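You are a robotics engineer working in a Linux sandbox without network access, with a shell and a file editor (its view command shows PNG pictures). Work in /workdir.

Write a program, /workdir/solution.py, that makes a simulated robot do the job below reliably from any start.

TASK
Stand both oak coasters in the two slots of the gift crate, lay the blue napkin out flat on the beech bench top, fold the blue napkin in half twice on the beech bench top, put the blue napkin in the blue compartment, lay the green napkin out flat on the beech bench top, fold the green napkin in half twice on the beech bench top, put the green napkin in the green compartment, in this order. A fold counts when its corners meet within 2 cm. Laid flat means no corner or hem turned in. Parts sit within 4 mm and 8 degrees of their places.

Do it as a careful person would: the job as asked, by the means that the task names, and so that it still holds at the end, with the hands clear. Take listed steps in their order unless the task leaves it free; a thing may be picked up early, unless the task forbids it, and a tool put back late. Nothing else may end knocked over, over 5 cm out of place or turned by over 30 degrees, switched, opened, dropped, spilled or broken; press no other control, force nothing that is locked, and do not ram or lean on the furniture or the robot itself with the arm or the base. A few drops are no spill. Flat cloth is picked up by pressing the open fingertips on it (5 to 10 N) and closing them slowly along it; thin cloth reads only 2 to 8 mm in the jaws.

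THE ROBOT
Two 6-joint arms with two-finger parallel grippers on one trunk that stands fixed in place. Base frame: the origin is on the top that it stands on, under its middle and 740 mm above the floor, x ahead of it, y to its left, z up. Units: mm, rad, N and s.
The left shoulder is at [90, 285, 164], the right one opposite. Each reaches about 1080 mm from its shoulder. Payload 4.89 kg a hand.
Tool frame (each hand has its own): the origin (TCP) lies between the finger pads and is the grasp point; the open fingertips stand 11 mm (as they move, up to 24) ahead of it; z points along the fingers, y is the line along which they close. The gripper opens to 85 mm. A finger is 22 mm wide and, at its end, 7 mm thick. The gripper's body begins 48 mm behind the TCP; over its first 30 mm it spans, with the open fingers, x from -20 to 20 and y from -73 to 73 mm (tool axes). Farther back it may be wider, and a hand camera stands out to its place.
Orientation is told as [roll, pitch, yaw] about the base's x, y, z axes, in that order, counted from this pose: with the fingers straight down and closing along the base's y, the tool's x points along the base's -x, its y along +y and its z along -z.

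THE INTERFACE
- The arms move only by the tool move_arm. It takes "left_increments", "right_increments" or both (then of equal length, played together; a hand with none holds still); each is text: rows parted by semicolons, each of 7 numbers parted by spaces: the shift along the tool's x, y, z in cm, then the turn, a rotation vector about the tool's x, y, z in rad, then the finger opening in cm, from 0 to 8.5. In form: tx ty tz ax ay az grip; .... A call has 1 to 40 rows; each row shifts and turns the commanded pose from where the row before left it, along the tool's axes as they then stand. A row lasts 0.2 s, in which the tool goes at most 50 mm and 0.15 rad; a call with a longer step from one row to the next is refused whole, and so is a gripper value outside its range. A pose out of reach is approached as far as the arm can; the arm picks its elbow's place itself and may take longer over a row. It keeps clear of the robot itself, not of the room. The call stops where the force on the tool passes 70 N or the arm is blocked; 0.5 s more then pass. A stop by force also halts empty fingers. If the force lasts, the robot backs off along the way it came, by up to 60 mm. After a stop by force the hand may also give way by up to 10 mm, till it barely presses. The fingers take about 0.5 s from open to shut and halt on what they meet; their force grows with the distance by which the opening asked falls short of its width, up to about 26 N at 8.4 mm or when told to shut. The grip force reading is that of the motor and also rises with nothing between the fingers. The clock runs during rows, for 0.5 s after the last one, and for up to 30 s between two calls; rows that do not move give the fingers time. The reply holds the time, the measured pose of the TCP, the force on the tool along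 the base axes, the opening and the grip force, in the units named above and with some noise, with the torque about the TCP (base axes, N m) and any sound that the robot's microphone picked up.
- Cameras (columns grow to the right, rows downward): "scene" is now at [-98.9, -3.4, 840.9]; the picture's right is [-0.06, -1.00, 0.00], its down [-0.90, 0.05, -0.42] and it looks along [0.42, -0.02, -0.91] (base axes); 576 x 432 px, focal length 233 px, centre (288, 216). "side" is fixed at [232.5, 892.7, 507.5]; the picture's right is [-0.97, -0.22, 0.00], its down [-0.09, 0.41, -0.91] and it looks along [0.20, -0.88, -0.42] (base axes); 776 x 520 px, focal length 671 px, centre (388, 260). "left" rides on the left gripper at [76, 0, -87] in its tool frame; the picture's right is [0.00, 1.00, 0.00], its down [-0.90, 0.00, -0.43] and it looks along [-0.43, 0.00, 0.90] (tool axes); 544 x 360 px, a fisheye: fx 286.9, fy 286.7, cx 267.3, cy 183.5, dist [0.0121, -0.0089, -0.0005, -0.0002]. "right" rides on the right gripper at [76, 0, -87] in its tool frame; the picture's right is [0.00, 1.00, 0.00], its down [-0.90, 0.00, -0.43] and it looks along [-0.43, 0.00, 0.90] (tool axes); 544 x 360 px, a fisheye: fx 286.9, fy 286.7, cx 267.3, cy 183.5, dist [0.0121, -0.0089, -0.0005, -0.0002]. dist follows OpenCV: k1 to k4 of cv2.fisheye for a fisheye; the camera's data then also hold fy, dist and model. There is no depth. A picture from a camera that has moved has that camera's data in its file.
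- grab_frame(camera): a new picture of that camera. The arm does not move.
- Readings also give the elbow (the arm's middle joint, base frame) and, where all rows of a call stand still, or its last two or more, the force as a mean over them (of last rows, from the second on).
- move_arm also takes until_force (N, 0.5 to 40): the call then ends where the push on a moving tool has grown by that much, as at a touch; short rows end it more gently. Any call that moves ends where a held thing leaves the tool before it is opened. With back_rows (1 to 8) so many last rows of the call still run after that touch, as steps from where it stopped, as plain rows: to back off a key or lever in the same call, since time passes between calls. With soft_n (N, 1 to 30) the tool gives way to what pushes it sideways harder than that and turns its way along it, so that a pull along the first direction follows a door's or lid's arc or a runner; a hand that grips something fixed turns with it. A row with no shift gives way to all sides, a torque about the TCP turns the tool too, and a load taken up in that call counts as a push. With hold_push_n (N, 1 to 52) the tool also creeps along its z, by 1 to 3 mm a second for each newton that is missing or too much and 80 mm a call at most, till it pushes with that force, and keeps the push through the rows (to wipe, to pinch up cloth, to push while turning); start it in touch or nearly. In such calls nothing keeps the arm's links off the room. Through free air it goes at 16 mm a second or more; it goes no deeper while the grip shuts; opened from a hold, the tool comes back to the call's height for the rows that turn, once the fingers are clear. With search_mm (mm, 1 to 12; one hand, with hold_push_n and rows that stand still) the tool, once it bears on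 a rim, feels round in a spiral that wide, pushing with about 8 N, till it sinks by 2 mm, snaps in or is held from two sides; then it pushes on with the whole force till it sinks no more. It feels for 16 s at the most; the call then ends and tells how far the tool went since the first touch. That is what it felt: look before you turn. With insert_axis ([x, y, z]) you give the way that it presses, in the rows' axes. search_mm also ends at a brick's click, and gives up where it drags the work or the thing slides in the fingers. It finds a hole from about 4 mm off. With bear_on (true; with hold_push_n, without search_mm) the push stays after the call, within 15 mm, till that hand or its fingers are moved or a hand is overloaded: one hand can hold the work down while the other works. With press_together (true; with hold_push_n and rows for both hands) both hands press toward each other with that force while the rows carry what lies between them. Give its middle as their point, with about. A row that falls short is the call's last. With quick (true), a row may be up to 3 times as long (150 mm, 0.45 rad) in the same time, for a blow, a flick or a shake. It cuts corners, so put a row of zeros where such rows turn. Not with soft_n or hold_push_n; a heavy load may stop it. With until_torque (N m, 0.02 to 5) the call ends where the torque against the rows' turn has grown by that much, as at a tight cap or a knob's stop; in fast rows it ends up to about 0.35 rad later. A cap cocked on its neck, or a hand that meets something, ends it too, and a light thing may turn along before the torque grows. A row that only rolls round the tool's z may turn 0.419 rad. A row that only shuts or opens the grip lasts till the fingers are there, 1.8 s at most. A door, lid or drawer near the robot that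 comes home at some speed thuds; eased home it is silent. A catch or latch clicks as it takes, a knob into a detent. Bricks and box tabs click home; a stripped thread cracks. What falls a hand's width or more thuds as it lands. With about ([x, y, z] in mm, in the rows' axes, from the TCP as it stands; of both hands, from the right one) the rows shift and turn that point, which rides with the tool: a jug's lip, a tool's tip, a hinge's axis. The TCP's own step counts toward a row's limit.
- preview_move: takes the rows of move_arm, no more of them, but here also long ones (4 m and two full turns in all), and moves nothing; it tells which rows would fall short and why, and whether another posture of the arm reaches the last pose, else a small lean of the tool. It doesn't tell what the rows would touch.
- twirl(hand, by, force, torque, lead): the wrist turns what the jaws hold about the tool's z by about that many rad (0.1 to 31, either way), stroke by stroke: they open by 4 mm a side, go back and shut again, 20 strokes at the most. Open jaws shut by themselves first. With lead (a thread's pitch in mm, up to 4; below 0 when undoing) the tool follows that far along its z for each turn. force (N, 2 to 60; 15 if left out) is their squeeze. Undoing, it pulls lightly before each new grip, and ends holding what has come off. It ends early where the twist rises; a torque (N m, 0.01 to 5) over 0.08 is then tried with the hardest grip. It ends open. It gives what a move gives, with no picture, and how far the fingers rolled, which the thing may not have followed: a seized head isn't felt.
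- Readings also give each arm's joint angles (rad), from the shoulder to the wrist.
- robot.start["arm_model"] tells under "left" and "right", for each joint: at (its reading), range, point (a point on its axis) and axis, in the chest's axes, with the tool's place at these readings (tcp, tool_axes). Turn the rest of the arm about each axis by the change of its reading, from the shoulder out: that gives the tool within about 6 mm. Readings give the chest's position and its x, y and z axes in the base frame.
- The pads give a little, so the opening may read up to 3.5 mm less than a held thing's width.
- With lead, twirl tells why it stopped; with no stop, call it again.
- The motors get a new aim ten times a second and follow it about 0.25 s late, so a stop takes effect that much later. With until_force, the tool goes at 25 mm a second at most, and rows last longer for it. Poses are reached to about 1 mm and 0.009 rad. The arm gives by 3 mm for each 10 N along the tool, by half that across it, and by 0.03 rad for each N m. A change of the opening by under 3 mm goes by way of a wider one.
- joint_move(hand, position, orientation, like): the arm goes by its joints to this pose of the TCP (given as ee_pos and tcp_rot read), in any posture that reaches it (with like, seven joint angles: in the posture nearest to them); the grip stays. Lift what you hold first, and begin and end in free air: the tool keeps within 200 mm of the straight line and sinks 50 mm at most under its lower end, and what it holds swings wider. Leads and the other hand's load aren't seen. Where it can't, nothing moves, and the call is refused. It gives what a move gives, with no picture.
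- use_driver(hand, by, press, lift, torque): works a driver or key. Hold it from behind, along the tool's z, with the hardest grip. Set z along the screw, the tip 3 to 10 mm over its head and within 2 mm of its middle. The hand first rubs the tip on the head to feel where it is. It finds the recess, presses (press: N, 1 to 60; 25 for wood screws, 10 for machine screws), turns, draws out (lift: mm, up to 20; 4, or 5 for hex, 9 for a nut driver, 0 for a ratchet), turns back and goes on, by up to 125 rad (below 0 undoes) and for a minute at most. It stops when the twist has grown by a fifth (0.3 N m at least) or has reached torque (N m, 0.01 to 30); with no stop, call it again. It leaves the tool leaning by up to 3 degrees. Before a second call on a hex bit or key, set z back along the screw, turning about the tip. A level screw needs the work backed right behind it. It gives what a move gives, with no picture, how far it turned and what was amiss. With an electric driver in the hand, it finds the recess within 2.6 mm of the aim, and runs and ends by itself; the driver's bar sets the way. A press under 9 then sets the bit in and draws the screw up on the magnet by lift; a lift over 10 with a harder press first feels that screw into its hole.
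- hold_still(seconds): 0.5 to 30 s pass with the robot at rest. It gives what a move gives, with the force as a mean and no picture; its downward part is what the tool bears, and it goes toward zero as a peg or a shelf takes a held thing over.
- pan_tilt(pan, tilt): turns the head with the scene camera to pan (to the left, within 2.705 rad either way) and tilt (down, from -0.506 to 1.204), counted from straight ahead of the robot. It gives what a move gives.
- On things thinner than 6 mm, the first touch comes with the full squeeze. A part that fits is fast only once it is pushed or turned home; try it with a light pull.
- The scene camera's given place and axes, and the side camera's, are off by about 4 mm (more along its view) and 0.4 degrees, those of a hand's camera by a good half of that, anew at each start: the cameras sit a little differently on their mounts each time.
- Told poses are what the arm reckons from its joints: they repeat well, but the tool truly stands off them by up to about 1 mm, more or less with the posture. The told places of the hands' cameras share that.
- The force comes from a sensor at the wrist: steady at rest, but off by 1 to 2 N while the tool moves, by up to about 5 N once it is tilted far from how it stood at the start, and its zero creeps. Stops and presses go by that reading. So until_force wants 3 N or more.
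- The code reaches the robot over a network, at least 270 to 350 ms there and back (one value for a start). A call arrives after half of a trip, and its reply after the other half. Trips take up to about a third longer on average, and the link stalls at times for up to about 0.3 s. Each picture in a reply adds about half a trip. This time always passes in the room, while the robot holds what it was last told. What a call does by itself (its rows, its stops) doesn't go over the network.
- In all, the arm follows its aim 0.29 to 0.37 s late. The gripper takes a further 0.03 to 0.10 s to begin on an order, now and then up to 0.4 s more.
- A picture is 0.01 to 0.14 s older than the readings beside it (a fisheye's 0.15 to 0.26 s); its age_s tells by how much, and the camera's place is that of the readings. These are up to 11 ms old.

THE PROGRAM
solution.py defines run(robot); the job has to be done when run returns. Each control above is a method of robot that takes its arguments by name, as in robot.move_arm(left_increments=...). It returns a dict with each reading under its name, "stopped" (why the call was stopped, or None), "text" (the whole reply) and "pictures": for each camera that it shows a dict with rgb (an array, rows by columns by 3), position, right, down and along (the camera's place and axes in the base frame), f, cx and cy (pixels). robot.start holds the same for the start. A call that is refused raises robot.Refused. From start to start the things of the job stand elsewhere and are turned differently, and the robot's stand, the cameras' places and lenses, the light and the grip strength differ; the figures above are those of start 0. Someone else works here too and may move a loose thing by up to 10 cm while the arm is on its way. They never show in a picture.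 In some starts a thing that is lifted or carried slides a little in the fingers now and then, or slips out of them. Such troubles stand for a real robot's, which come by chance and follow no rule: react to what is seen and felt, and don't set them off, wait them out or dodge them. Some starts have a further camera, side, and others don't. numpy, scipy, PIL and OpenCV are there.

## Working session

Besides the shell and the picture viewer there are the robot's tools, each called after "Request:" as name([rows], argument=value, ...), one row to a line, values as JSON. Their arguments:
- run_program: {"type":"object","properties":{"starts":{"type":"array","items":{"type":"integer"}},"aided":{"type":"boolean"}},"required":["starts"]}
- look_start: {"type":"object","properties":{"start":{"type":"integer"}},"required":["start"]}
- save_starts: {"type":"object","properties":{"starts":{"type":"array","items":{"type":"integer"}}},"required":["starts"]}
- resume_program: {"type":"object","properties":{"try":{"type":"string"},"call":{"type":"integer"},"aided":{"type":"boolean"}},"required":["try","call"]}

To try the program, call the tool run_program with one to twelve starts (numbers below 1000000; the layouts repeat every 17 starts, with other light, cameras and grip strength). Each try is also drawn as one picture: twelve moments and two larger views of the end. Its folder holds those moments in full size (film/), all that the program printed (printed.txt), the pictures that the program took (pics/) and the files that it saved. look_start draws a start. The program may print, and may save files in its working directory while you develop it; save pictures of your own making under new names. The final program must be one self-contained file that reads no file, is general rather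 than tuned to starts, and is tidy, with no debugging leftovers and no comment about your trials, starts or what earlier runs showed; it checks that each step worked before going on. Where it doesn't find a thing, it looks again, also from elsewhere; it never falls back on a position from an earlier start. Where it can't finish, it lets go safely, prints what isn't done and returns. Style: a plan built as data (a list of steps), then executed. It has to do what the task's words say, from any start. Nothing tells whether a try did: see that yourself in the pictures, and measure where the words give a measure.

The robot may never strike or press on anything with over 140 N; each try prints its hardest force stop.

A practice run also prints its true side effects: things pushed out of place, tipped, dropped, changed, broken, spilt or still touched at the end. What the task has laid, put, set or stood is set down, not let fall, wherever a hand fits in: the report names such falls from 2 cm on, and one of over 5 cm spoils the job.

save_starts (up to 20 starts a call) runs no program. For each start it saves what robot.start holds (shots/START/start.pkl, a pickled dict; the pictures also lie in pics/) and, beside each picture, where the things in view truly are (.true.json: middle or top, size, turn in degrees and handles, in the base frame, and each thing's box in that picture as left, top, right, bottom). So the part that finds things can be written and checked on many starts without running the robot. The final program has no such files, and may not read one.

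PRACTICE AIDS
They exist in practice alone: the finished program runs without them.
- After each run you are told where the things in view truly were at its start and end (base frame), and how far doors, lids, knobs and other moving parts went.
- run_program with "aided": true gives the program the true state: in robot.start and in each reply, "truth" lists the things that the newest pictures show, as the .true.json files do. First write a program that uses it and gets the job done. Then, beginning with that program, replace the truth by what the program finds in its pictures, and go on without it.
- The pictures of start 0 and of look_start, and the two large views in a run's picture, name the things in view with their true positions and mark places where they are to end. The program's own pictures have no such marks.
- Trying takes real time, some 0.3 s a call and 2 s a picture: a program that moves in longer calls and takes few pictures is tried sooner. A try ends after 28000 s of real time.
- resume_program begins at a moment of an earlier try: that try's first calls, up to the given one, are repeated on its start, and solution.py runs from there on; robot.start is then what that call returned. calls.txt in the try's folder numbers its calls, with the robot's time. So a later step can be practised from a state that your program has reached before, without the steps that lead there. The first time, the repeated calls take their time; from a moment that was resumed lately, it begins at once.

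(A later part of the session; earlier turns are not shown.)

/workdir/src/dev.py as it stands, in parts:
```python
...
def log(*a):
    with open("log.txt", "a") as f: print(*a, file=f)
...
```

```bash
cd /workdir; cat runs/049_start113/log.txt | cut -c1-250; cat tools/rel.py; python3 tools/rel.py 049 halved,turned,ironed,quartered,stowed
```

```text
spot [477.   30.5] -0.009414353627062583 1.373878836631775
spot [477.   30.5] -0.008408917156261533 1.3782650232315063
crate [477.   30.5] -0.5 deg, scores 0.74 1.38 true [([475.0, 25.0, 18.0], 0.0, 0)]
spot [477.   30.5] -0.00868880025685688 1.3777772188186646
crate [477.   30.5] -0.5 deg, scores 0.73 1.38 true [([475.0, 25.0, 18.0], 0.0, 0)]
spot [477.   30.4] -0.008283224357068963 1.3785396814346313
crate [477.   30.4] -0.5 deg, scores 0.73 1.38 true [([475.0, 25.0, 18.0], 0.0, 0)]
spot [476.9  30.4] -0.0077207621740965765 1.376959204673767
crate [476.9  30.4] -0.4 deg, scores 0.72 1.38 true [([475.0, 25.0, 18.0], 0.0, 0)]
CRASH Traceback (most recent call last):
  File "solution.py", line 1570, in run
    variant(st); bench.check_camera(); bench.note_backgrounds()
                 ~~~~~~~~~~~~~~~~~~^^
  File "solution.py", line 698, in check_camera
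    from_behind, from_before = self.look_at_crate(-np.pi), self.look_at_crate()
                               ~~~~~~~~~~~~~~~~~~^^^^^^^^
  File "solution.py", line 694, in look_at_crate
    raise Trouble("the crate could not be measured")
<run_path>.Trouble: the crate could not be measured

import sys,re,glob,numpy as np
# rel.py run tag,tag,...: corners NB,NT,FT relative to FB, for each napkin
tags=sys.argv[2].split(',')
for d in sorted(glob.glob('/workdir/runs/%s_*'%sys.argv[1]),key=lambda d:int(d.split('start')[1])):
    line=''
    for l in open(d+'/log.txt'):
        if l.startswith('VAR'):
            if '|' in line: print(line)
            line=d.split('start')[1]+l[4]+' '+(re.sub(r"[{}' ]|\.0|'inset': \d+|'hem_tip': \d+",'',l[l.index('{'):].strip()) if len(sys.argv)>3 else '')
        m=re.match(r'T ([a-z ]+) (\[\[.*\]\]) gap (\d+) open (\S+) (\S+)',l)
        if l.startswith('TROUBLE') and '|' in line: line+=' !'+l[8:30].strip()
        if m and m[1] in tags:
            c=np.array(eval(m[2])); f=lambda v:','.join(str(int(x)) for x in v)
            if m[1] in('halved','gripped','raised'): line+=' |%s N %s F %s'%(m[1][:4],f(c[1]-c[0]),f(c[3]-c[2]))+(' o%s/%s'%(m[4],m[5]) if m[1]!='halved' else '')
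            else: line+=' |%s %s %s %s g%s'%(m[1][:4],f(c[0]-c[2]),f(c[1]-c[2]),f(c[3]-c[2]),m[3])
    if '|' in line: print(line)
108b  |halv N 5,3,4 F -1,-3,3 |turn -59,-4,13 -52,-4,13 0,-3,1 g61 |iron -14,-2,8 -14,-3,7 -1,-3,1 g16 |quar 3,-2,10 8,0,9 26,-2,7 g27 |stow -31,5,-7 -17,8,-6 0,-2,1 g33
108g  |halv N 4,0,5 F 2,-16,2 |turn -80,0,25 -50,14,11 4,-16,3 g88 |iron -22,0,20 -49,8,11 4,-15,3 g58 |quar -48,38,10 -8,55,2 12,-13,0 g79 |stow -39,43,13 6,38,3 -3,-15,1 g69
109b  |halv N 2,-2,9 F -4,0,1 |turn -53,3,18 -43,2,24 -2,-1,1 g56 |iron -6,3,12 -4,-1,3 -1,-1,0 g14 |quar 46,-25,2 45,-32,0 28,-26,0 g55 |stow -4,-6,7 -5,-12,3 -2,-4,0 g13
110b  |halv N 22,6,4 F 3,-37,1 |turn -46,-6,16 -8,-3,5 8,-39,0 g65 |iron 17,-18,2 -3,-4,1 5,-41,0 g41 |quar 17,-20,0 -2,-4,3 12,-41,0 g43 |stow -6,7,-5 -10,14,-13 -10,-25,-16 g39
110g  |halv N 10,1,8 F 4,8,-10 |turn -173,83,-11 -51,-4,15 7,6,-9 g196 |iron -127,125,-10 23,61,-5 11,5,-6 g183 |quar -138,96,10 5,26,3 12,4,-1 g176 |stow -146,59,-30 2,-18,6 9,-34,7 g185
111b  |halv N -12,-1,3 F -13,-34,0 |turn -79,-10,32 -65,-28,8 -15,-34,0 g86 |iron -10,-17,13 -17,-22,10 0,-28,0 g30 |quar -25,-22,3 -6,-13,3 0,-28,0 g33 |stow -31,-30,3 -12,-20,3 -3,-33,0 g43
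111g  |halv N 0,0,1 F -6,-3,15 |turn -57,2,11 -49,5,10 -5,-3,16 g58 |iron -11,-7,8 -6,4,10 0,-1,4 g15 |quar -2,-2,7 -1,3,8 2,0,0 g9 |stow -11,3,9 -8,8,10 -3,2,2 g15
112b  |halv N 5,-3,5 F 0,-1,13 |turn -100,13,24 -55,-4,10 1,-3,9 g104 |iron -26,-1,15 -10,17,2 0,-3,6 g30 |quar -3,-2,13 12,-1,6 19,-9,8 g24 |stow -36,-2,-1 -23,-2,-6 -9,-3,11 g36
112g  |halv N -13,29,11 F -23,18,8 |turn -63,1,8 -71,34,10 -20,24,7 g79 |iron 4,12,-2 19,37,-9 -8,6,1 g43 |quar 1,14,-7 36,49,-8 -6,11,-1 g61 |stow -26,0,-9 -1,34,-12 -19,9,-3 g42
114b  |halv N 10,2,8 F 3,20,1 |turn -158,79,6 -57,-2,11 4,18,1 g177 |iron -119,98,7 -21,-1,7 6,16,1 g154 |quar -120,73,20 2,17,9 17,7,0 g153 |stow -143,78,28 -31,7,2 -2,-1,0 g165
114g  |halv N 3,-4,6 F 2,-1,0 |turn -122,-68,9 -47,-5,9 1,0,1 g141 |iron -96,-85,5 -7,-7,5 2,-1,0 g129 |quar -100,-74,8 -5,5,3 2,6,0 g130 |stow -116,-68,19 -7,4,2 -1,4,0 g137
116b  |halv N -15,2,2 F -14,-64,0 |turn -69,-62,14 -63,-64,11 -16,-58,0 g94 |iron -45,-60,13 -17,-61,5 -14,-57,0 g76 |quar -48,-52,14 -18,-53,1 -12,-51,-1 g72 |stow -39,-77,-21 -6,-67,-22 0,-51,-10 g89
116g  |halv N -8,-15,6 F -42,-32,0 |turn -68,-5,9 -74,-19,7 -40,-34,0 g77 |iron -16,-14,8 0,-15,12 -40,-34,0 g52 |quar -13,-11,12 -4,-15,15 -32,-33,0 g46 |stow -31,2,-9 -17,-7,-1 -37,-27,-16 g49
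117b  |halv N 5,1,1 F 0,2,7 |turn -65,-2,11 -54,0,11 1,3,9 g66 |iron -23,0,16 -8,6,6 1,3,9 g28 |quar -22,3,14 -7,16,6 -2,3,12 g26 |stow -31,2,-2 -14,15,-7 -7,0,5 g31
117g  |halv N 5,-1,7 F 1,2,2 |turn -67,0,6 -45,1,8 2,1,1 g69 |iron -17,-6,3 -12,-2,6 2,-1,1 g20 |quar -23,-1,3 -13,5,9 3,0,3 g26 |stow -40,9,-8 -25,9,-2 -6,8,-2 g42
118b  |halv N 7,-4,-2 F 13,-8,10 |turn -31,-8,9 -12,-11,26 13,-7,7 g44 |iron 9,-6,6 24,-9,7 16,-8,0 g27 |quar 14,-23,5 26,-20,13 7,-8,2 g35 |stow -24,-20,2 -13,-14,15 -27,-6,1 g31
118g  |halv N 6,-2,7 F 0,-1,12 |turn -79,-11,27 -43,4,18 0,-1,13 g84 |iron -23,-19,26 -14,5,10 2,-1,10 g40 |quar -9,-20,19 -27,-2,15 -2,2,4 g31 |stow -20,-6,17 -16,8,-3 0,-2,2 g27
119b  |halv N 2,7,10 F -3,-6,0 |turn -81,-8,5 -66,-9,14 -2,-5,0 g82 |iron -5,10,10 -2,-3,2 -1,-5,0 g18 |quar -10,12,4 -1,-3,3 0,-5,0 g20 |stow -8,5,-11 0,2,2 -1,0,0 g16
119g  |halv N 8,2,6 F 3,-2,1 |turn -63,5,8 -53,5,13 3,-2,0 g67 |iron -11,-4,4 -8,0,3 4,-1,1 g16 |quar 44,4,4 56,4,2 62,2,0 g62 |stow -31,14,-9 -17,10,-8 -5,6,-11 g35
```

```bash
cd /workdir; python3 tools/rel.py 049 quartered,regripped,lifted,lowered,stowed v; cat tools/after.py tools/crop.py; ls runs/049_start117/snaps | tr '\n' ' '; grep -E "^T (regr|lower)" runs/049_*/log.txt | sed -E 's/runs.049_start//; s/.log.txt:T//; s/\[\[.*\]\]//' | tr '\n' ';'
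```

```text
108b  |regr -12,1,7 -13,-2,6 0,-3,1 g14 |lift 31,-13,33 11,-7,21 8,-13,7 g47 |lowe 8,2,8 11,0,5 26,-3,3 g26 |quar 3,-2,10 8,0,9 26,-2,7 g27 |regr -2,1,14 4,0,15 21,-4,13 g25 |lift 29,0,40 13,-7,25 9,-13,4 g49 |lowe -27,7,-7 -17,7,-7 0,-3,1 g30 |stow -31,5,-7 -17,8,-6 0,-2,1 g33
108g flap:8,press2:10,drop_iron:3,inset:34 |regr -20,-2,20 -49,1,14 5,-13,3 g57 |lift 45,21,41 27,19,19 25,-10,5 g64 |lowe 1,38,14 19,48,5 30,-7,4 g56 |quar -48,38,10 -8,55,2 12,-13,0 g79 |regr -50,37,5 -15,55,-4 11,-9,-8 g77 |lift 23,59,52 12,48,-6 21,9,-8 g82 |lowe -39,42,12 8,36,4 -2,-14,1 g68 |stow -39,43,13 6,38,3 -3,-15,1 g69
109b flap:8,press2:10,inset:34 |regr -7,3,13 -5,-1,3 -2,-1,0 g15 |lift 9,-9,13 -2,-8,12 -2,-5,6 g18 |lowe 42,-26,2 41,-33,0 28,-24,0 g53 |quar 46,-25,2 45,-32,0 28,-26,0 g55 |regr 45,-28,4 44,-34,1 29,-29,1 g56 |lift 13,0,-1 3,-8,-1 3,0,-4 g13 |lowe -3,-3,8 -4,-10,4 -2,-3,0 g11 |stow -4,-6,7 -5,-12,3 -2,-4,0 g13
110b drop_iron:3,extra:bend_back |quar 17,-20,0 -2,-4,3 12,-41,0 g43 |regr 18,-15,0 -3,-3,2 16,-40,0 g43 |lift 39,2,13 27,6,15 40,-26,13 g49 |lowe -5,2,-4 -9,11,-13 -9,-27,-17 g38 |stow -6,7,-5 -10,14,-13 -10,-25,-16 g39
110g flap:8,press2:10 |regr -92,129,19 19,58,-1 11,6,-7 g163 |lift 5,94,157 43,25,20 3,-1,0 g184 |lowe -101,99,33 6,29,0 14,7,-3 g152 |quar -138,96,10 5,26,3 12,4,-1 g176 |regr -106,104,26 10,31,-1 14,6,-3 g158 |lift -3,84,157 28,13,11 24,-1,-5 g185 |lowe -113,56,4 -3,-17,0 9,-35,3 g152 |stow -146,59,-30 2,-18,6 9,-34,7 g185
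111b flap:8,press2:10,drop_iron:3 |regr -16,-24,15 -19,-27,13 0,-32,0 g35 |lift 5,-21,33 6,-19,11 6,-31,1 g39 |lowe -24,-23,3 -6,-14,3 1,-28,0 g33 |quar -25,-22,3 -6,-13,3 0,-28,0 g33 |regr -26,-21,3 -6,-13,3 -1,-28,0 g34 |lift 15,-28,36 16,-19,14 10,-30,3 g48 |lowe -32,-29,4 -12,-18,4 -3,-32,0 g43 |stow -31,-30,3 -12,-20,3 -3,-33,0 g43
111g inset:34 |regr -9,-6,8 -5,5,10 0,0,3 g13 |lift 13,-2,15 16,2,11 9,1,8 g20 |lowe -1,-2,7 0,4,8 2,1,0 g9 |quar -2,-2,7 -1,3,8 2,0,0 g9 |regr -2,-2,8 -1,3,9 2,0,1 g10 |lift 23,-3,17 25,1,15 19,-2,10 g29 |lowe -10,1,8 -9,6,8 -3,1,2 g13 |stow -11,3,9 -8,8,10 -3,2,2 g15
112b inset:34 |regr -21,5,11 -3,11,2 2,-3,5 g25 |lift 38,-2,38 20,1,19 32,-3,9 g54 |lowe -1,0,12 12,0,6 19,-8,8 g22 |quar -3,-2,13 12,-1,6 19,-9,8 g24 |regr -2,1,12 12,-2,5 19,-11,7 g25 |lift 34,-7,36 21,-7,21 30,-5,-2 g50 |lowe -33,-1,-4 -22,-2,-8 -8,-4,8 g33 |stow -36,-2,-1 -23,-2,-6 -9,-3,11 g36
112g flap:8,press2:10,drop_iron:3,extra:bend_back |quar 1,14,-7 36,49,-8 -6,11,-1 g61 |regr 3,16,-9 42,49,-9 -5,13,-2 g65 |lift 27,-12,34 29,23,7 4,2,25 g45 |lowe -26,0,-8 -1,34,-12 -19,9,-2 g42 |stow -26,0,-9 -1,34,-12 -19,9,-3 g42
114b drop_iron:3 |regr -100,86,25 -18,-2,8 2,15,4 g134 |lift 19,77,146 34,11,21 24,2,-1 g166 |lowe -99,82,29 4,17,9 19,7,0 g143 |quar -120,73,20 2,17,9 17,7,0 g153 |regr -102,80,41 -12,14,2 8,4,-2 g140 |lift -19,71,156 4,7,35 -1,-2,4 g172 |lowe -107,83,43 -30,8,2 -1,0,1 g142 |stow -143,78,28 -31,7,2 -2,-1,0 g165
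114g flap:8,press2:10,inset:34 |regr -81,-88,13 -6,-6,5 2,-1,0 g121 |lift 14,-65,118 28,9,18 26,10,10 g135 |lowe -91,-73,13 -6,7,6 1,8,3 g123 |quar -100,-74,8 -5,5,3 2,6,0 g130 |regr -78,-76,22 -5,5,4 2,7,1 g117 |lift 3,-61,126 11,12,12 11,9,6 g140 |lowe -98,-71,25 -7,4,3 0,3,0 g125 |stow -116,-68,19 -7,4,2 -1,4,0 g137
116b extra:bend_back |quar -48,-52,14 -18,-53,1 -12,-51,-1 g72 |regr -49,-51,14 -18,-53,2 -12,-53,0 g72 |lift -13,-82,43 -20,-63,18 -19,-47,-2 g93 |lowe -38,-75,-23 -7,-65,-23 -1,-50,-12 g87 |stow -39,-77,-21 -6,-67,-22 0,-51,-10 g89
116g flap:8,press2:10,drop_iron:3 |regr -15,-14,8 1,-16,13 -38,-37,0 g53 |lift 25,0,32 5,-9,13 -15,-23,43 g51 |lowe -11,-12,12 -2,-16,15 -30,-32,0 g44 |quar -13,-11,12 -4,-15,15 -32,-33,0 g46 |regr -15,-11,12 -5,-15,16 -36,-30,0 g47 |lift 17,-8,40 15,-7,25 -6,-27,42 g50 |lowe -27,0,-9 -16,-8,-2 -36,-27,-17 g48 |stow -31,2,-9 -17,-7,-1 -37,-27,-16 g49
117b flap:8,press2:10 |regr -22,1,16 -7,7,6 2,4,8 g27 |lift 24,-5,34 17,7,18 20,-4,9 g42 |lowe -19,5,14 -6,16,6 -1,2,11 g24 |quar -22,3,14 -7,16,6 -2,3,12 g26 |regr -21,3,13 -6,16,6 -1,2,11 g25 |lift 25,0,42 19,11,22 17,-7,11 g49 |lowe -29,3,-1 -12,16,-7 -8,-1,3 g29 |stow -31,2,-2 -14,15,-7 -7,0,5 g31
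117g drop_iron:3,inset:34 |regr -17,-7,4 -12,-3,7 2,-1,0 g20 |lift 11,1,35 20,-2,20 1,1,1 g37 |lowe -22,-3,4 -13,5,9 3,0,2 g25 |quar -23,-1,3 -13,5,9 3,0,3 g26 |regr -24,0,3 -13,4,9 3,0,3 g27 |lift 15,7,47 22,5,31 7,9,10 g50 |lowe -39,9,-11 -24,8,-4 -5,7,-2 g42 |stow -40,9,-8 -25,9,-2 -6,8,-2 g42
118b drop_iron:3,inset:34 |regr 8,-8,6 23,-12,8 15,-9,0 g27 |lift 10,-20,8 17,-20,-6 10,-12,-7 g27 |lowe 13,-22,7 24,-19,15 5,-8,2 g34 |quar 14,-23,5 26,-20,13 7,-8,2 g35 |regr 12,-25,6 24,-22,14 7,-9,2 g35 |lift 25,-26,10 30,-20,-6 14,-13,3 g37 |lowe -25,-20,3 -14,-14,16 -27,-6,1 g32 |stow -24,-20,2 -13,-14,15 -27,-6,1 g31
118g flap:8,press2:10,extra:bend_back |quar -9,-20,19 -27,-2,15 -2,2,4 g31 |regr -8,-22,21 -25,-4,17 -1,2,4 g31 |lift 48,0,28 24,9,19 18,5,7 g56 |lowe -19,-9,17 -13,6,-2 0,-2,1 g27 |stow -20,-6,17 -16,8,-3 0,-2,2 g27
119b flap:8,press2:10,drop_iron:3,extra:bend_back |quar -10,12,4 -1,-3,3 0,-5,0 g20 |regr -9,11,4 -2,-5,2 0,-5,0 g19 |lift 39,1,26 34,-4,12 31,-2,10 g47 |lowe -8,6,-9 0,3,2 0,0,0 g14 |stow -8,5,-11 0,2,2 -1,0,0 g16
119g  |regr -11,-3,5 -8,1,3 4,0,1 g16 |lift 37,22,34 40,23,21 15,3,2 g55 |lowe 47,5,3 58,6,2 62,4,0 g62 |quar 44,4,4 56,4,2 62,2,0 g62 |regr 42,5,3 55,5,1 61,2,0 g61 |lift 16,16,37 19,13,21 11,10,8 g43 |lowe -30,12,-8 -18,9,-8 -5,7,-11 g33 |stow -31,14,-9 -17,10,-8 -5,6,-11 g35
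import sys,glob,json,os,re,numpy as np,cv2
from PIL import Image, ImageDraw
sys.path.insert(0,'/workdir/src')
from geo import *
# after.py 'runglob' 'ACT text regex' before|after res cols size [colour]: top views of the napkin before/after each such act
runs=sorted(sum([glob.glob('/workdir/runs/'+g) for g in sys.argv[1].split(',')],[])); pat=sys.argv[2]; when=sys.argv[3].split(','); res=float(sys.argv[4]); cols=int(sys.argv[5]); size=float(sys.argv[6]); colour=sys.argv[7] if len(sys.argv)>7 else ''
tiles=[]
for d in runs:
    acts=[(l[4:].split(' napkin t')[0],int(l.split()[-1])) for l in open(d+'/log.txt') if l.startswith('ACT')]+[('end',10**6)]
    fs=[(json.load(open(f[:-3]+'json')),f) for f in sorted(glob.glob(d+'/snaps/*_lookat_*.png'))]
    for (name,c0),(_,c1) in zip(acts,acts[1:]):
        if not re.fullmatch(pat,name): continue
        for w in when:
            sel=[x for x in fs if (x[0]['call']<=c0 if w=='before' else c0<x[0]['call']<=c1)]
            if not sel: continue
            j,f=sel[-1] if w=='before' else [x for x in sel if x[0]['colour']==sel[0][0]['colour']][-1]
            if colour not in j['colour']: continue
            n=int(size/res); j['rgb']=np.array(Image.open(f).convert('RGB')); v=View(j)
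            t=[t for t in j.get('truth') or [] if t['name']==j['colour']]
            c=np.array(t[0]['own_corners'],float) if t else None
            mid=np.array(t[0]['centre'][:2]) if t else np.array([230,0])
            m=(np.arange(n)-n/2)*res
            im=cv2.remap(v.rgb,v.pixels(grid(mid[0]-m,mid[1]-m),3.0).astype(np.float32),None,cv2.INTER_CUBIC).astype(np.float32)
            g=np.median(im[n//2-n//8:n//2+n//8,n//2-n//8:n//2+n//8].reshape(-1,3),0).max()
            im=np.clip(170+(im-g)*float(os.environ.get('GAIN',2.0))*150/g,0,255).astype(np.uint8)
            i=Image.fromarray(im); dr=ImageDraw.Draw(i)
            if t:
                for q in c:
                    u,w2=n/2+(mid[1]-q[1])/res,n/2+(mid[0]-q[0])/res
                    dr.ellipse([u-2,w2-2,u+2,w2+2],fill=(255,0,0) if q[2]<5 else (0,0,0))
            dr.text((2,2),'%s #%s %s'%(d.split('_start')[-1],os.path.basename(f)[:3],'%.2f top%d'%(t[0]['lies_open'],t[0]['top_z']) if t else ''),fill=(0,0,0))
            tiles.append(i)
w=tiles[0].width
W=Image.new('RGB',(w*cols,w*((len(tiles)+cols-1)//cols)))
for k,i in enumerate(tiles): W.paste(i,((k%cols)*w,(k//cols)*w))
W.save('/workdir/view/a.png'); print(W.size)
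import sys,glob,os
from PIL import Image, ImageDraw
# crop.py cols scale x0,y0,x1,y1 run_start:pattern ...
cols,sc=int(sys.argv[1]),float(sys.argv[2]); box=[int(a) for a in sys.argv[3].split(',')]
ims=[]
for a in sys.argv[4:]:
    r,p=a.split(':'); n,s=r.split('_')
    for f in sorted(glob.glob('/workdir/runs/%s_start%s/snaps/*%s*.png'%(n,s,p))):
        i=Image.open(f).convert('RGB').crop(box); i=i.resize((int(i.width*sc),int(i.height*sc)),Image.LANCZOS)
        ImageDraw.Draw(i).text((3,3),f.split('/')[3].split('start')[1]+' '+os.path.basename(f)[:-4],fill=(255,0,255)); ims.append(i)
w,h=ims[0].size
W=Image.new('RGB',(w*cols,h*((len(ims)+cols-1)//cols)))
for k,i in enumerate(ims): W.paste(i,((k%cols)*w,(k//cols)*h))
W.save('/workdir/view/a.png')
001_searchcrate_scene.json 001_searchcrate_scene.png 002_lookatcrate_left.json 002_lookatcrate_left.png 003_lookatcrate_left.json 003_lookatcrate_left.png 004_lookatcrate_left.json 004_lookatcrate_left.png 005_lookatcrate_left.json 005_lookatcrate_left.png 006_notebackgrounds_left.json 006_notebackgrounds_left.png 007_notebackgrounds_right.json 007_notebackgrounds_right.png 008_lookat_right.json 008_lookat_right.png 009_lookat_right.json 009_lookat_right.png 010_scan_left.json 010_scan_left.png 011_scan_left.json 011_scan_left.png 012_scan_left.json 012_scan_left.png 013_scan_left.json 013_scan_left.png 014_scan_left.json 014_scan_left.png 015_scan_left.json 015_scan_left.png 016_lookat_left.json 016_lookat_left.png 017_lookat_left.json 017_lookat_left.png 018_lookat_left.json 018_lookat_left.png 019_lookat_left.json 019_lookat_left.png 020_lookat_left.json 020_lookat_left.png 021_lookat_left.json 021_lookat_left.png 022_lookat_left.json 022_lookat_left.png 023_gripped_right.json 023_gripped_right.png 024_raised_right.json 024_raised_right.png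 025_landed_right.json 025_landed_right.png 026_lookat_left.json 026_lookat_left.png 027_lookat_left.json 027_lookat_left.png 028_lookat_left.json 028_lookat_left.png 029_lookat_left.json 029_lookat_left.png 030_regripped_right.json 030_regripped_right.png 031_lifted_right.json 031_lifted_right.png 032_lowered_right.json 032_lowered_right.png 033_lookat_left.json 033_lookat_left.png 034_regripped_right.json 034_regripped_right.png 035_lifted_right.json 035_lifted_right.png 036_lowered_right.json 036_lowered_right.png 037_lookatcrate_left.json 037_lookatcrate_left.png 038_lookat_left.json 038_lookat_left.png 039_scan_right.json 039_scan_right.png 040_scan_right.json 040_scan_right.png 041_scan_right.json 041_scan_right.png 042_scan_right.json 042_scan_right.png 043_scan_right.json 043_scan_right.png 044_scan_right.json 044_scan_right.png 045_lookat_left.json 045_lookat_left.png 046_lookat_left.json 046_lookat_left.png 047_lookat_left.json 047_lookat_left.png 048_lookat_left.json 048_lookat_left.png 049_lookat_left.json 049_lookat_left.png 050_lookat_left.json 050_lookat_left.png 051_lookat_left.json 051_lookat_left.png 052_gripped_left.json 052_gripped_left.png 053_raised_left.json 053_raised_left.png 054_landed_left.json 054_landed_left.png 055_lookat_left.json 055_lookat_left.png 056_lookat_left.json 056_lookat_left.png 057_lookat_left.json 057_lookat_left.png 058_lookat_left.json 058_lookat_left.png 059_regripped_left.json 059_regripped_left.png 060_lifted_left.json 060_lifted_left.png 061_lowered_left.json 061_lowered_left.png 062_lookat_left.json 062_lookat_left.png 063_regripped_left.json 063_regripped_left.png 064_lifted_left.json 064_lifted_left.png 065_lowered_left.json 065_lowered_left.png 066_lookatcrate_left.json 066_lookatcrate_left.png 108 regripped  gap 14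 open 84.4 7.2;108 lowered  gap 26 open 84.4 4.2;108 regripped  gap 25 open 84.4 8.4;108 lowered  gap 30 open 84.4 6.1;108 regripped  gap 57 open 6.1 84.4;108 lowered  gap 56 open 2.3 84.4;108 regripped  gap 77 open 3.4 84.4;108 lowered  gap 68 open 3.4 84.4;109 regripped  gap 15 open 83.9 4.0;109 lowered  gap 53 open 83.9 4.0;109 regripped  gap 56 open 83.9 8.3;109 lowered  gap 11 open 83.9 7.9;110 regripped  gap 43 open 84.0 6.9;110 lowered  gap 38 open 84.0 2.8;110 regripped  gap 163 open 7.6 84.0;110 lowered  gap 152 open 3.2 84.0;110 regripped  gap 158 open 2.8 84.0;110 lowered  gap 152 open 3.2 84.0;111 regripped  gap 35 open 84.0 3.2;111 lowered  gap 33 open 84.0 3.2;111 regripped  gap 34 open 84.0 6.5;111 lowered  gap 43 open 84.0 3.2;111 regripped  gap 13 open 6.5 84.0;111 lowered  gap 9 open 6.5 84.0;111 regripped  gap 10 open 4.4 84.0;111 lowered  gap 13 open 4.4 84.0;112 regripped  gap 25 open 84.4 3.6;112 lowered  gap 22 open 84.4 3.6;112 regripped  gap 25 open 84.4 8.0;112 lowered  gap 33 open 84.4 5.2;112 regripped  gap 65 open 6.0 83.2;112 lowered  gap 42 open 2.8 83.2;114 regripped  gap 134 open 84.6 6.2;114 lowered  gap 143 open 84.6 2.7;114 regripped  gap 140 open 84.6 6.2;114 lowered  gap 142 open 84.6 5.9;114 regripped  gap 121 open 6.2 83.9;114 lowered  gap 123 open 5.9 83.9;114 regripped  gap 117 open 6.6 83.9;114 lowered  gap 125 open 6.2 83.9;116 regripped  gap 72 open 83.5 7.9;116 lowered  gap 87 open 83.5 3.1;116 regripped  gap 53 open 3.6 84.0;116 lowered  gap 44 open 3.6 84.0;116 regripped  gap 47 open 8.8 84.0;116 lowered  gap 48 open 8.4 84.0;117 regripped  gap 27 open 83.9 4.7;117 lowered  gap 24 open 83.9 4.3;117 regripped  gap 25 open 83.9 8.3;117 lowered  gap 29 open 83.9 6.8;117 regripped  gap 20 open 9.4 84.2;117 lowered  gap 25 open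 8.6 84.2;117 regripped  gap 27 open 6.1 84.2;117 lowered  gap 42 open 6.1 84.2;118 regripped  gap 27 open 84.5 5.1;118 lowered  gap 34 open 84.5 4.9;118 regripped  gap 35 open 84.5 5.9;118 lowered  gap 32 open 84.5 3.5;118 regripped  gap 31 open 6.5 84.0;118 lowered  gap 27 open 5.7 84.0;119 regripped  gap 19 open 84.0 8.0;119 lowered  gap 14 open 84.0 4.0;119 regripped  gap 16 open 8.3 84.5;119 lowered  gap 62 open 3.2 84.5;119 regripped  gap 61 open 5.6 84.5;119 lowered  gap 33 open 2.9 84.5;
```

```bash
cd /workdir; python3 tools/crop.py 4 0.85 60,30,480,330 049_117:02[345] 049_117:03[012] 049_117:03[456] 049_117:06[345]
```

```text
(no output)
```

View /workdir/view/a.png

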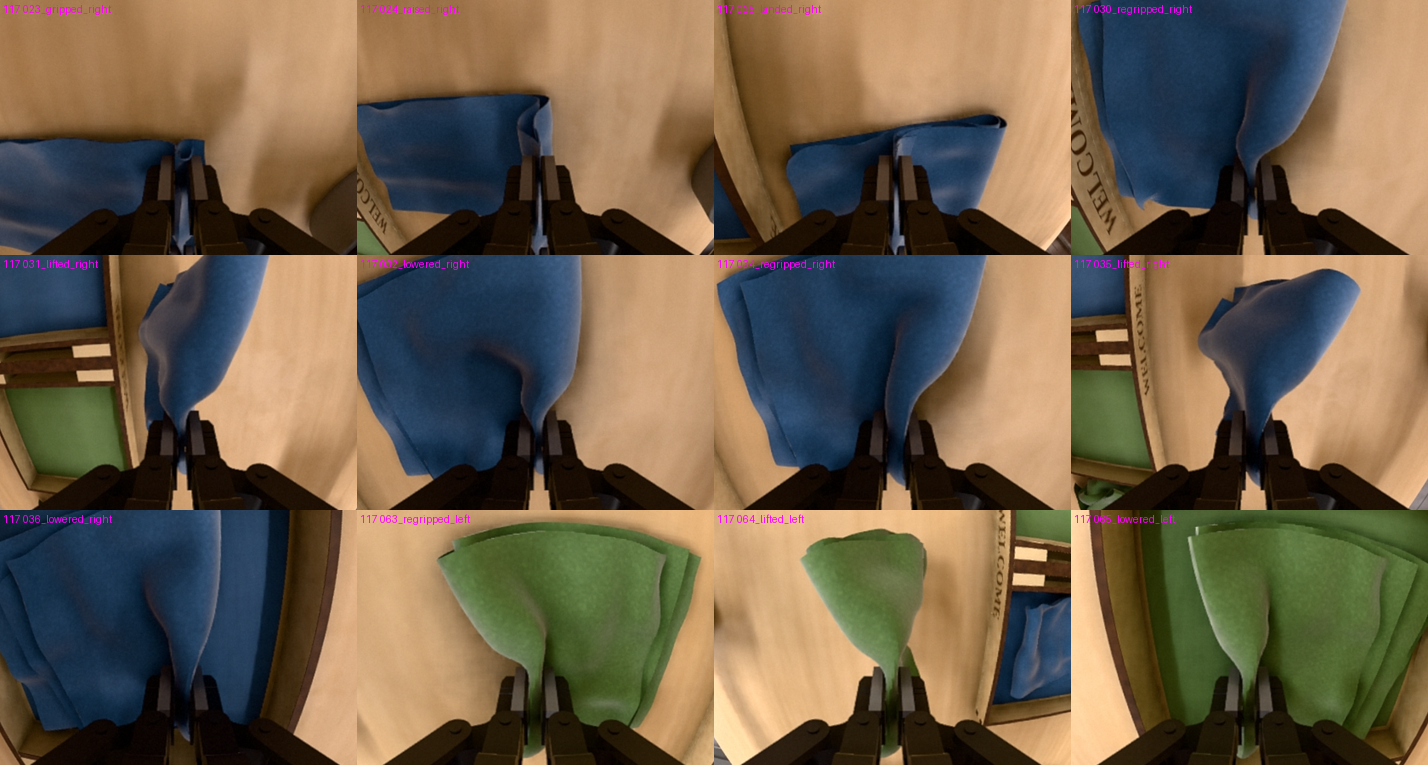

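```bash
cd /workdir; GAIN=2.5 python3 tools/after.py '049_start108,049_start11[0-2],049_start11[46]' 'fold' before,after 1.45 6 340; grep -E "^T (flat|halved)" runs/049_start{108,110,111,112,114,116}/log.txt | sed -E 's/runs.049_start//; s/.log.txt:T//; s/gap.*//'
```

```text
(1404, 936)
108 flat [[104,206,1],[97,-41,4],[358,190,1],[344,-65,1]] 
108 halved [[101,-74,1],[106,-71,5],[359,-70,1],[358,-73,4]] 
108 flat [[122,-226,5],[77,14,6],[367,-181,1],[319,65,1]] 
108 halved [[105,71,1],[109,71,6],[359,66,1],[361,50,3]] 
110 flat [[94,-196,1],[124,54,1],[346,-201,2],[356,22,1]] 
110 halved [[91,67,1],[113,73,5],[342,84,1],[345,47,2]] 
110 flat [[111,202,1],[104,-43,8],[355,161,1],[352,-59,1]] 
110 halved [[101,-73,1],[111,-72,9],[355,-58,13],[359,-50,3]] 
111 flat [[101,201,1],[96,-51,5],[356,191,1],[348,-63,2]] 
111 halved [[120,-75,1],[108,-76,4],[375,-31,1],[362,-65,1]] 
111 flat [[111,-194,4],[88,50,1],[362,-172,1],[338,77,14]] 
111 halved [[105,73,1],[105,73,2],[361,70,4],[355,67,19]] 
112 flat [[95,195,1],[104,-59,5],[351,197,1],[355,-56,11]] 
112 halved [[99,-73,1],[104,-76,6],[357,-70,1],[357,-71,14]] 
112 flat [[115,200,2],[84,-10,8],[351,173,1],[318,-30,16]] 
112 halved [[121,-85,1],[108,-56,12],[367,-58,11],[344,-40,19]] 
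114 flat [[103,202,1],[87,-47,7],[357,177,1],[333,-76,1]] 
114 halved [[101,-75,1],[111,-73,9],[358,-68,1],[361,-48,2]] 
114 flat [[103,-204,1],[92,45,6],[356,-187,1],[342,67,1]] 
114 halved [[99,73,1],[102,69,7],[356,70,1],[358,69,1]] 
116 flat [[100,202,1],[103,-45,3],[356,195,1],[349,-58,1]] 
116 halved [[131,-75,1],[116,-73,3],[378,4,1],[364,-60,1]] 
116 flat [[103,-194,1],[102,53,6],[353,-193,2],[321,7,1]] 
116 halved [[106,70,1],[98,55,7],[358,70,1],[316,38,1]] 
```

View /workdir/view/a.png

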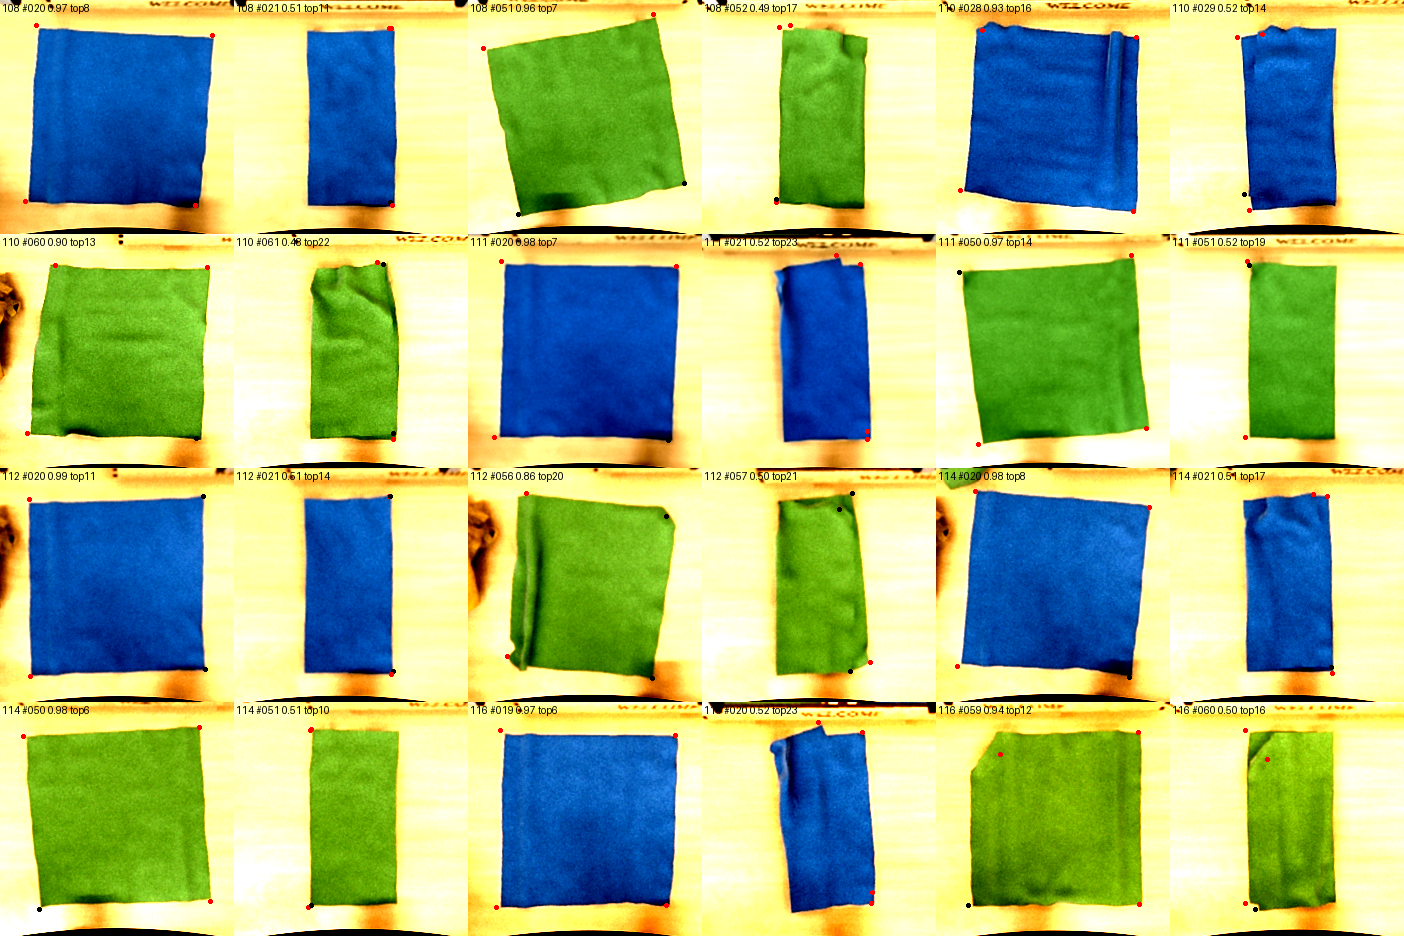

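```bash
cd /workdir; python3 - <<'E'
import glob,re
for run in ('047','049'):
  for d in sorted(glob.glob('runs/%s_*'%run),key=lambda d:int(d.split('start')[1])):
    L=open(d+'/log.txt').read().split('\n')
    for i,l in enumerate(L):
        if l.startswith('ACT fold napkin'):
            out=d.split('start')[1]
            for m in L[i+1:i+9]:
                if m.startswith(('pinched','lifted','down')):
                    hs=re.findall(r'([LR]) \[(.*?)\] o(\S+) f\[(.*?)\]',m)
                    if m.startswith('pinched'): out+=' P '+' '.join('%s(%s)o%s f%s'%(h,p.replace(' ',''),o,f.replace(' ','')) for h,p,o,f in hs)
                    else: out+=' '+m[0]+' '+'/'.join(o for h,p,o,f in hs)
                if m.startswith('T halved'):
                    import numpy as np
                    c=np.array(eval(m.split()[2])); out+=' N %s F %s'%((c[1]-c[0])[:2],(c[3]-c[2])[:2])
                if m.startswith(('STOP','ASTRAY','TROUBLE')): out+=' '+m[:60]
            print(out)
E
```

```text
96 P L(126,-68,25)o2.0 f-2,2,14 R(332,-67,25)o1.7 f0,2,8 l 2.0/1.7 d 2.0/1.7 N [3 5] F [-1  0]
96 P R(118,68,25)o2.0 f0,-2,13 L(317,63,25)o1.7 f1,-1,7 l 2.0/1.7 d 2.0/1.7 N [-42  29] F [-36  13]
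97 P R(123,72,25)o1.5 f0,1,7 L(323,56,26)o2.0 f0,-2,6 l 1.5/2.0 d 1.5/2.0 N [ 6 -6] F [2 1]
97 P L(130,-62,25)o2.0 f-1,1,12 R(337,-61,26)o2.0 f0,0,10 l 2.0/2.0 d 2.0/2.0 N [ 6 -1] F [-1  1]
98 P R(110,80,25)o4.3 f0,1,8 L(313,52,26)o2.0 f0,-2,8 l 2.0/2.0 d 2.0/2.0 N [4 2] F [ 1 13]
98 P L(136,-60,26)o2.0 f-1,-1,7 R(340,-74,25)o9.9 f1,1,8 l 2.0/9.9 d 2.0/9.9 N [17  9] F [  7 -34]
99 P R(122,64,25)o2.0 f-1,0,10 L(322,66,26)o2.0 f1,-1,6 l 2.0/2.0 d 2.0/2.0 N [-10  31] F [-11  -4]
100 P R(146,91,25)o1.5 f1,1,8 L(354,74,25)o2.0 f1,0,9 l 1.5/1.5 d 1.5/2.0 N [10  1] F [10 14]
100 P L(124,-64,25)o1.5 f2,0,9 R(330,-62,25)o1.5 f1,-2,8 l 1.5/1.5 d 1.5/1.5 N [ 3 -1] F [-2  3]
101 P R(116,74,25)o1.5 f0,-1,13 L(314,49,25)o1.5 f-1,1,11 l 1.5/1.5 d 1.5/1.5 N [ 4 -3] F [4 2]
101 P L(139,-69,25)o1.5 f-2,-1,9 R(333,-64,25)o1.9 f1,1,7 l 1.5/1.9 d 1.5/1.9 N [11 -1] F [ -8 -17]
102 P R(143,47,26)o1.9 f-1,-4,18 L(352,46,25)o1.9 f0,-1,9 l 1.9/1.9 d 1.9/1.9 N [3 1] F [-1  2]
102 P L(130,-53,25)o1.6 f-1,0,8 R(334,-53,26)o1.9 f1,1,8 l 1.6/1.9 d 1.6/1.9 N [15  3] F [7 0]
103 P R(122,70,25)o2.1 f0,1,5 L(326,61,25)o2.1 f-2,5,17 l 2.1/2.1 d 2.1/2.1 N [3 1] F [-1  0]
103 P L(147,-54,25)o3.6 f-1,0,4 R(351,-46,25)o4.8 f0,-1,11 l 2.1/2.1 d 2.3/2.1 N [3 1] F [-6 -5]
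104 P R(126,72,25)o3.1 f0,1,7 L(327,64,25)o2.1 f0,-1,5 l 2.1/2.1 d 2.1/2.1 N [  8 -11] F [ 8 -2]
104 P L(136,-65,25)o4.4 f-2,0,12 R(335,-62,25)o1.6 f1,-2,10 l 1.6/1.6 d 1.6/1.6 N [9 2] F [ 4 -2]
105 P L(114,-63,26)o2.3 f-2,-1,8 R(320,-43,26)o2.3 f-1,1,8 l 1.6/2.3 d 1.6/2.3 N [ 17 -18] F [  6 -10]
105 P R(136,57,26)o2.0 f2,-1,8 L(343,50,26)o2.0 f0,-3,8 l 2.0/2.0 d 2.0/2.0 N [ 2 18] F [-12   7]
106 P L(132,-69,26)o2.0 f1,0,10 R(335,-78,25)o2.0 f1,0,7 l 2.0/2.0 d 2.0/2.0 N [8 3] F [9 2]
106 P L(121,-43,25)o2.0 f2,-1,8 R(328,-40,25)o2.0 f1,-1,9 l 2.0/2.0 d 2.0/2.0 N [  6 -11] F [-3  0]
107 P R(123,68,25)o2.1 f0,1,8 L(329,61,25)o1.7 f0,-2,6 l 2.1/1.7 d 2.1/1.7 N [ 3 -1] F [-5  0]
108 P R(124,80,25)o1.9 f0,1,8 L(327,67,25)o1.5 f-1,2,11 l 1.9/1.5 d 1.9/1.5 N [5 3] F [-1 -3]
108 P L(123,-100,25)o2.7 f-1,-1,9 R(320,-62,25)o1.9 f0,0,8 l 1.5/1.9 d 1.5/1.9 N [4 0] F [  2 -16]
109 P R(120,64,25)o2.2 f-2,-1,13 L(323,53,25)o2.5 f1,-2,8 l 2.2/2.5 d 2.2/2.2 N [ 2 -2] F [-4  0]
110 P L(131,-75,25)o1.5 f1,1,7 R(336,-81,25)o1.5 f1,2,8 l 1.5/1.5 d 1.5/1.5 N [22  6] F [  3 -37]
110 P R(129,77,25)o1.5 f0,2,8 L(331,60,25)o5.2 f-1,-2,10 l 1.5/1.5 d 1.5/2.0 N [10  1] F [4 8]
111 P R(122,73,25)o1.5 f-1,1,7 L(327,65,26)o4.1 f0,-1,7 l 1.5/2.0 d 1.5/2.0 N [-12  -1] F [-13 -34]
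111 P L(122,-71,26)o2.0 f-1,-1,8 R(326,-48,25)o2.4 f-1,0,7 l 2.0/2.0 d 2.0/2.0 N [0 0] F [-6 -3]
112 P R(125,68,25)o1.6 f-1,0,9 L(329,70,25)o2.0 f0,1,10 l 1.6/2.0 d 1.6/1.6 N [ 5 -3] F [ 0 -1]
112 P R(119,91,25)o1.6 f0,1,6 L(317,72,25)o3.2 f0,1,9 l 1.6/2.4 d 1.6/2.0 N [-13  29] F [-23  18]
114 P R(121,73,25)o1.6 f0,1,9 L(325,53,26)o2.0 f0,-1,8 l 1.6/2.0 d 1.6/2.0 N [10  2] F [ 3 20]
114 P L(124,-79,26)o1.6 f2,1,8 R(327,-63,25)o1.6 f2,0,8 l 1.6/1.6 d 1.6/1.6 N [ 3 -4] F [ 2 -1]
116 P R(126,75,25)o1.9 f-1,1,8 L(328,69,25)o1.9 f-1,0,10 l 1.6/1.9 d 1.9/1.9 N [-15   2] F [-14 -64]
116 P L(127,-71,25)o4.0 f-1,-2,9 R(326,-71,25)o1.6 f1,-1,8 l 1.9/1.6 d 1.9/1.6 N [ -8 -15] F [-42 -32]
117 P R(120,83,25)o4.3 f1,-1,7 L(321,78,25)o3.6 f1,-2,9 l 2.2/2.2 d 2.2/2.2 N [5 1] F [0 2]
117 P L(126,-78,25)o2.2 f-1,0,9 R(331,-71,25)o2.2 f-2,-1,9 l 2.2/2.2 d 2.2/2.2 N [ 5 -1] F [1 2]
118 P R(138,66,25)o2.7 f1,0,7 L(341,72,25)o1.9 f0,0,9 l 1.9/1.9 d 2.4/1.9 N [ 7 -4] F [13 -8]
118 P L(129,-83,25)o1.9 f1,2,10 R(333,-66,25)o1.9 f-1,-2,15 l 1.9/1.9 d 1.9/1.6 N [ 6 -2] F [ 0 -1]
119 P R(100,108,25)o1.9 f0,1,8 L(296,63,25)o1.9 f-4,3,19 l 1.9/1.9 d 1.9/1.9 N [2 7] F [-3 -6]
119 P L(122,-65,25)o4.8 f-1,0,8 R(325,-59,26)o1.9 f0,2,7 l 1.9/1.9 d 1.9/1.9 N [8 2] F [ 3 -2]
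```

```bash
cd /workdir; python3 tools/rel.py 049 halved,gripped,raised,landed v | cut -c1-260; python3 tools/crop.py 6 1.15 170,100,370,260 049_114:_gripped 049_114:raised 049_110:_gripped 049_110:raised 049_108:_gripped 049_108:raised 049_118:_gripped 049_118:raised 049_112:_gripped 049_112:raised 049_119:_gripped 049_119:raised
```

```text
108b  |halv N 5,3,4 F -1,-3,3 |grip N 13,2,0 F 0,-3,4 o2.7/3.0 |rais N -1,0,6 F -1,-3,4 o2.7/3.0 |land -63,-4,3 -60,-4,7 0,-3,3 g63
108g flap:8,press2:10,drop_iron:3,inset:34 |halv N 4,0,5 F 2,-16,2 |grip N 18,4,-4 F 1,-16,2 o1.9/2.7 |rais N 51,32,24 F 2,-16,2 o1.9/2.7 |land -90,-5,27 -44,13,9 4,-15,3 g98
109b flap:8,press2:10,inset:34 |halv N 2,-2,9 F -4,0,1 |grip N 1,-4,1 F -4,0,0 o1.4/3.6 |rais N -7,-3,8 F -4,0,0 o1.4/3.6 |land -57,1,4 -59,-2,11 -3,-1,1 g60
110b drop_iron:3,extra:bend_back |halv N 22,6,4 F 3,-37,1 |grip N 13,0,21 F 3,-37,1 o2.0/2.4 |rais N 10,0,31 F 4,-37,1 o2.0/2.4 |land -53,-6,5 -34,-6,31 8,-39,0 g70
110g flap:8,press2:10 |halv N 10,1,8 F 4,8,-10 |grip N 12,-5,3 F 5,6,-10 o1.5/8.8 |rais N 74,-51,57 F 5,7,-10 o1.5/8.8 |land -171,83,-12 -58,-2,1 7,6,-10 g194
111b flap:8,press2:10,drop_iron:3 |halv N -12,-1,3 F -13,-34,0 |grip N 22,-15,-1 F -13,-34,0 o2.4/2.0 |rais N 43,-33,17 F -14,-33,0 o2.4/2.0 |land -79,-9,32 -66,-28,4 -15,-33,0 g86
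111g inset:34 |halv N 0,0,1 F -6,-3,15 |grip N 10,2,1 F -6,-3,16 o2.7/2.0 |rais N 5,2,11 F -6,-3,16 o2.7/2.0 |land -58,4,0 -48,7,7 -7,-4,18 g58
112b inset:34 |halv N 5,-3,5 F 0,-1,13 |grip N 28,-8,0 F 0,-1,13 o3.6/2.0 |rais N 23,-21,44 F 0,-1,13 o3.6/2.0 |land -107,14,21 -61,-4,9 0,-2,13 g110
112g flap:8,press2:10,drop_iron:3,extra:bend_back |halv N -13,29,11 F -23,18,8 |grip N -21,25,-10 F -22,19,8 o2.4/2.0 |rais N -18,28,-17 F -23,20,8 o2.4/2.0 |land -47,3,14 -69,29,12 -23,27,10 g76
114b drop_iron:3 |halv N 10,2,8 F 3,20,1 |grip N 18,-1,10 F 3,19,1 o2.0/9.0 |rais N 75,-55,62 F 4,19,1 o2.0/8.6 |land -150,81,12 -49,-1,18 4,18,1 g171
114g flap:8,press2:10,inset:34 |halv N 3,-4,6 F 2,-1,0 |grip N 16,0,0 F 2,-1,0 o2.3/7.4 |rais N 45,69,48 F 1,-1,1 o2.3/2.7 |land -127,-64,8 -58,-3,6 1,-1,1 g143
116b extra:bend_back |halv N -15,2,2 F -14,-64,0 |grip N -2,-5,0 F -17,-59,0 o2.4/4.0 |rais N -1,-3,-3 F -19,-58,0 o2.4/4.0 |land -67,-60,10 -69,-63,8 -17,-58,0 g94
116g flap:8,press2:10,drop_iron:3 |halv N -8,-15,6 F -42,-32,0 |grip N -1,-14,0 F -41,-31,0 o8.4/3.1 |rais N 1,-11,0 F -40,-33,0 o8.4/2.4 |land -67,-4,4 -67,-16,4 -40,-34,0 g69
117b flap:8,press2:10 |halv N 5,1,1 F 0,2,7 |grip N 6,-1,1 F 0,2,7 o2.9/6.8 |rais N -2,1,12 F 0,2,7 o2.9/3.2 |land -68,2,3 -58,3,6 1,3,8 g69
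117g drop_iron:3,inset:34 |halv N 5,-1,7 F 1,2,2 |grip N 13,2,7 F 1,2,2 o7.6/2.9 |rais N 10,3,20 F 1,2,2 o7.9/2.9 |land -70,-1,-4 -50,3,9 2,0,2 g72
118b drop_iron:3,inset:34 |halv N 7,-4,-2 F 13,-8,10 |grip N 10,-3,2 F 12,-7,10 o4.1/8.9 |rais N 8,-4,6 F 12,-7,10 o4.1/8.4 |land -35,-9,7 -26,-12,12 13,-7,11 g48
118g flap:8,press2:10,extra:bend_back |halv N 6,-2,7 F 0,-1,12 |grip N 27,7,0 F 0,-1,12 o1.9/3.5 |rais N 33,28,34 F 0,-1,12 o1.9/3.2 |land -89,-5,12 -51,4,11 0,-1,13 g90
119b flap:8,press2:10,drop_iron:3,extra:bend_back |halv N 2,7,10 F -3,-6,0 |grip N 12,2,0 F -3,-5,0 o7.7/2.9 |rais N -4,1,17 F -4,-5,0 o2.9/2.9 |land -76,-12,5 -64,-8,7 -2,-5,0 g77
119g  |halv N 8,2,6 F 3,-2,1 |grip N 9,4,0 F 3,-2,0 o6.4/4.0 |rais N 7,-1,15 F 3,-2,0 o4.8/1.6 |land -67,3,3 -54,0,12 3,-2,0 g70
```

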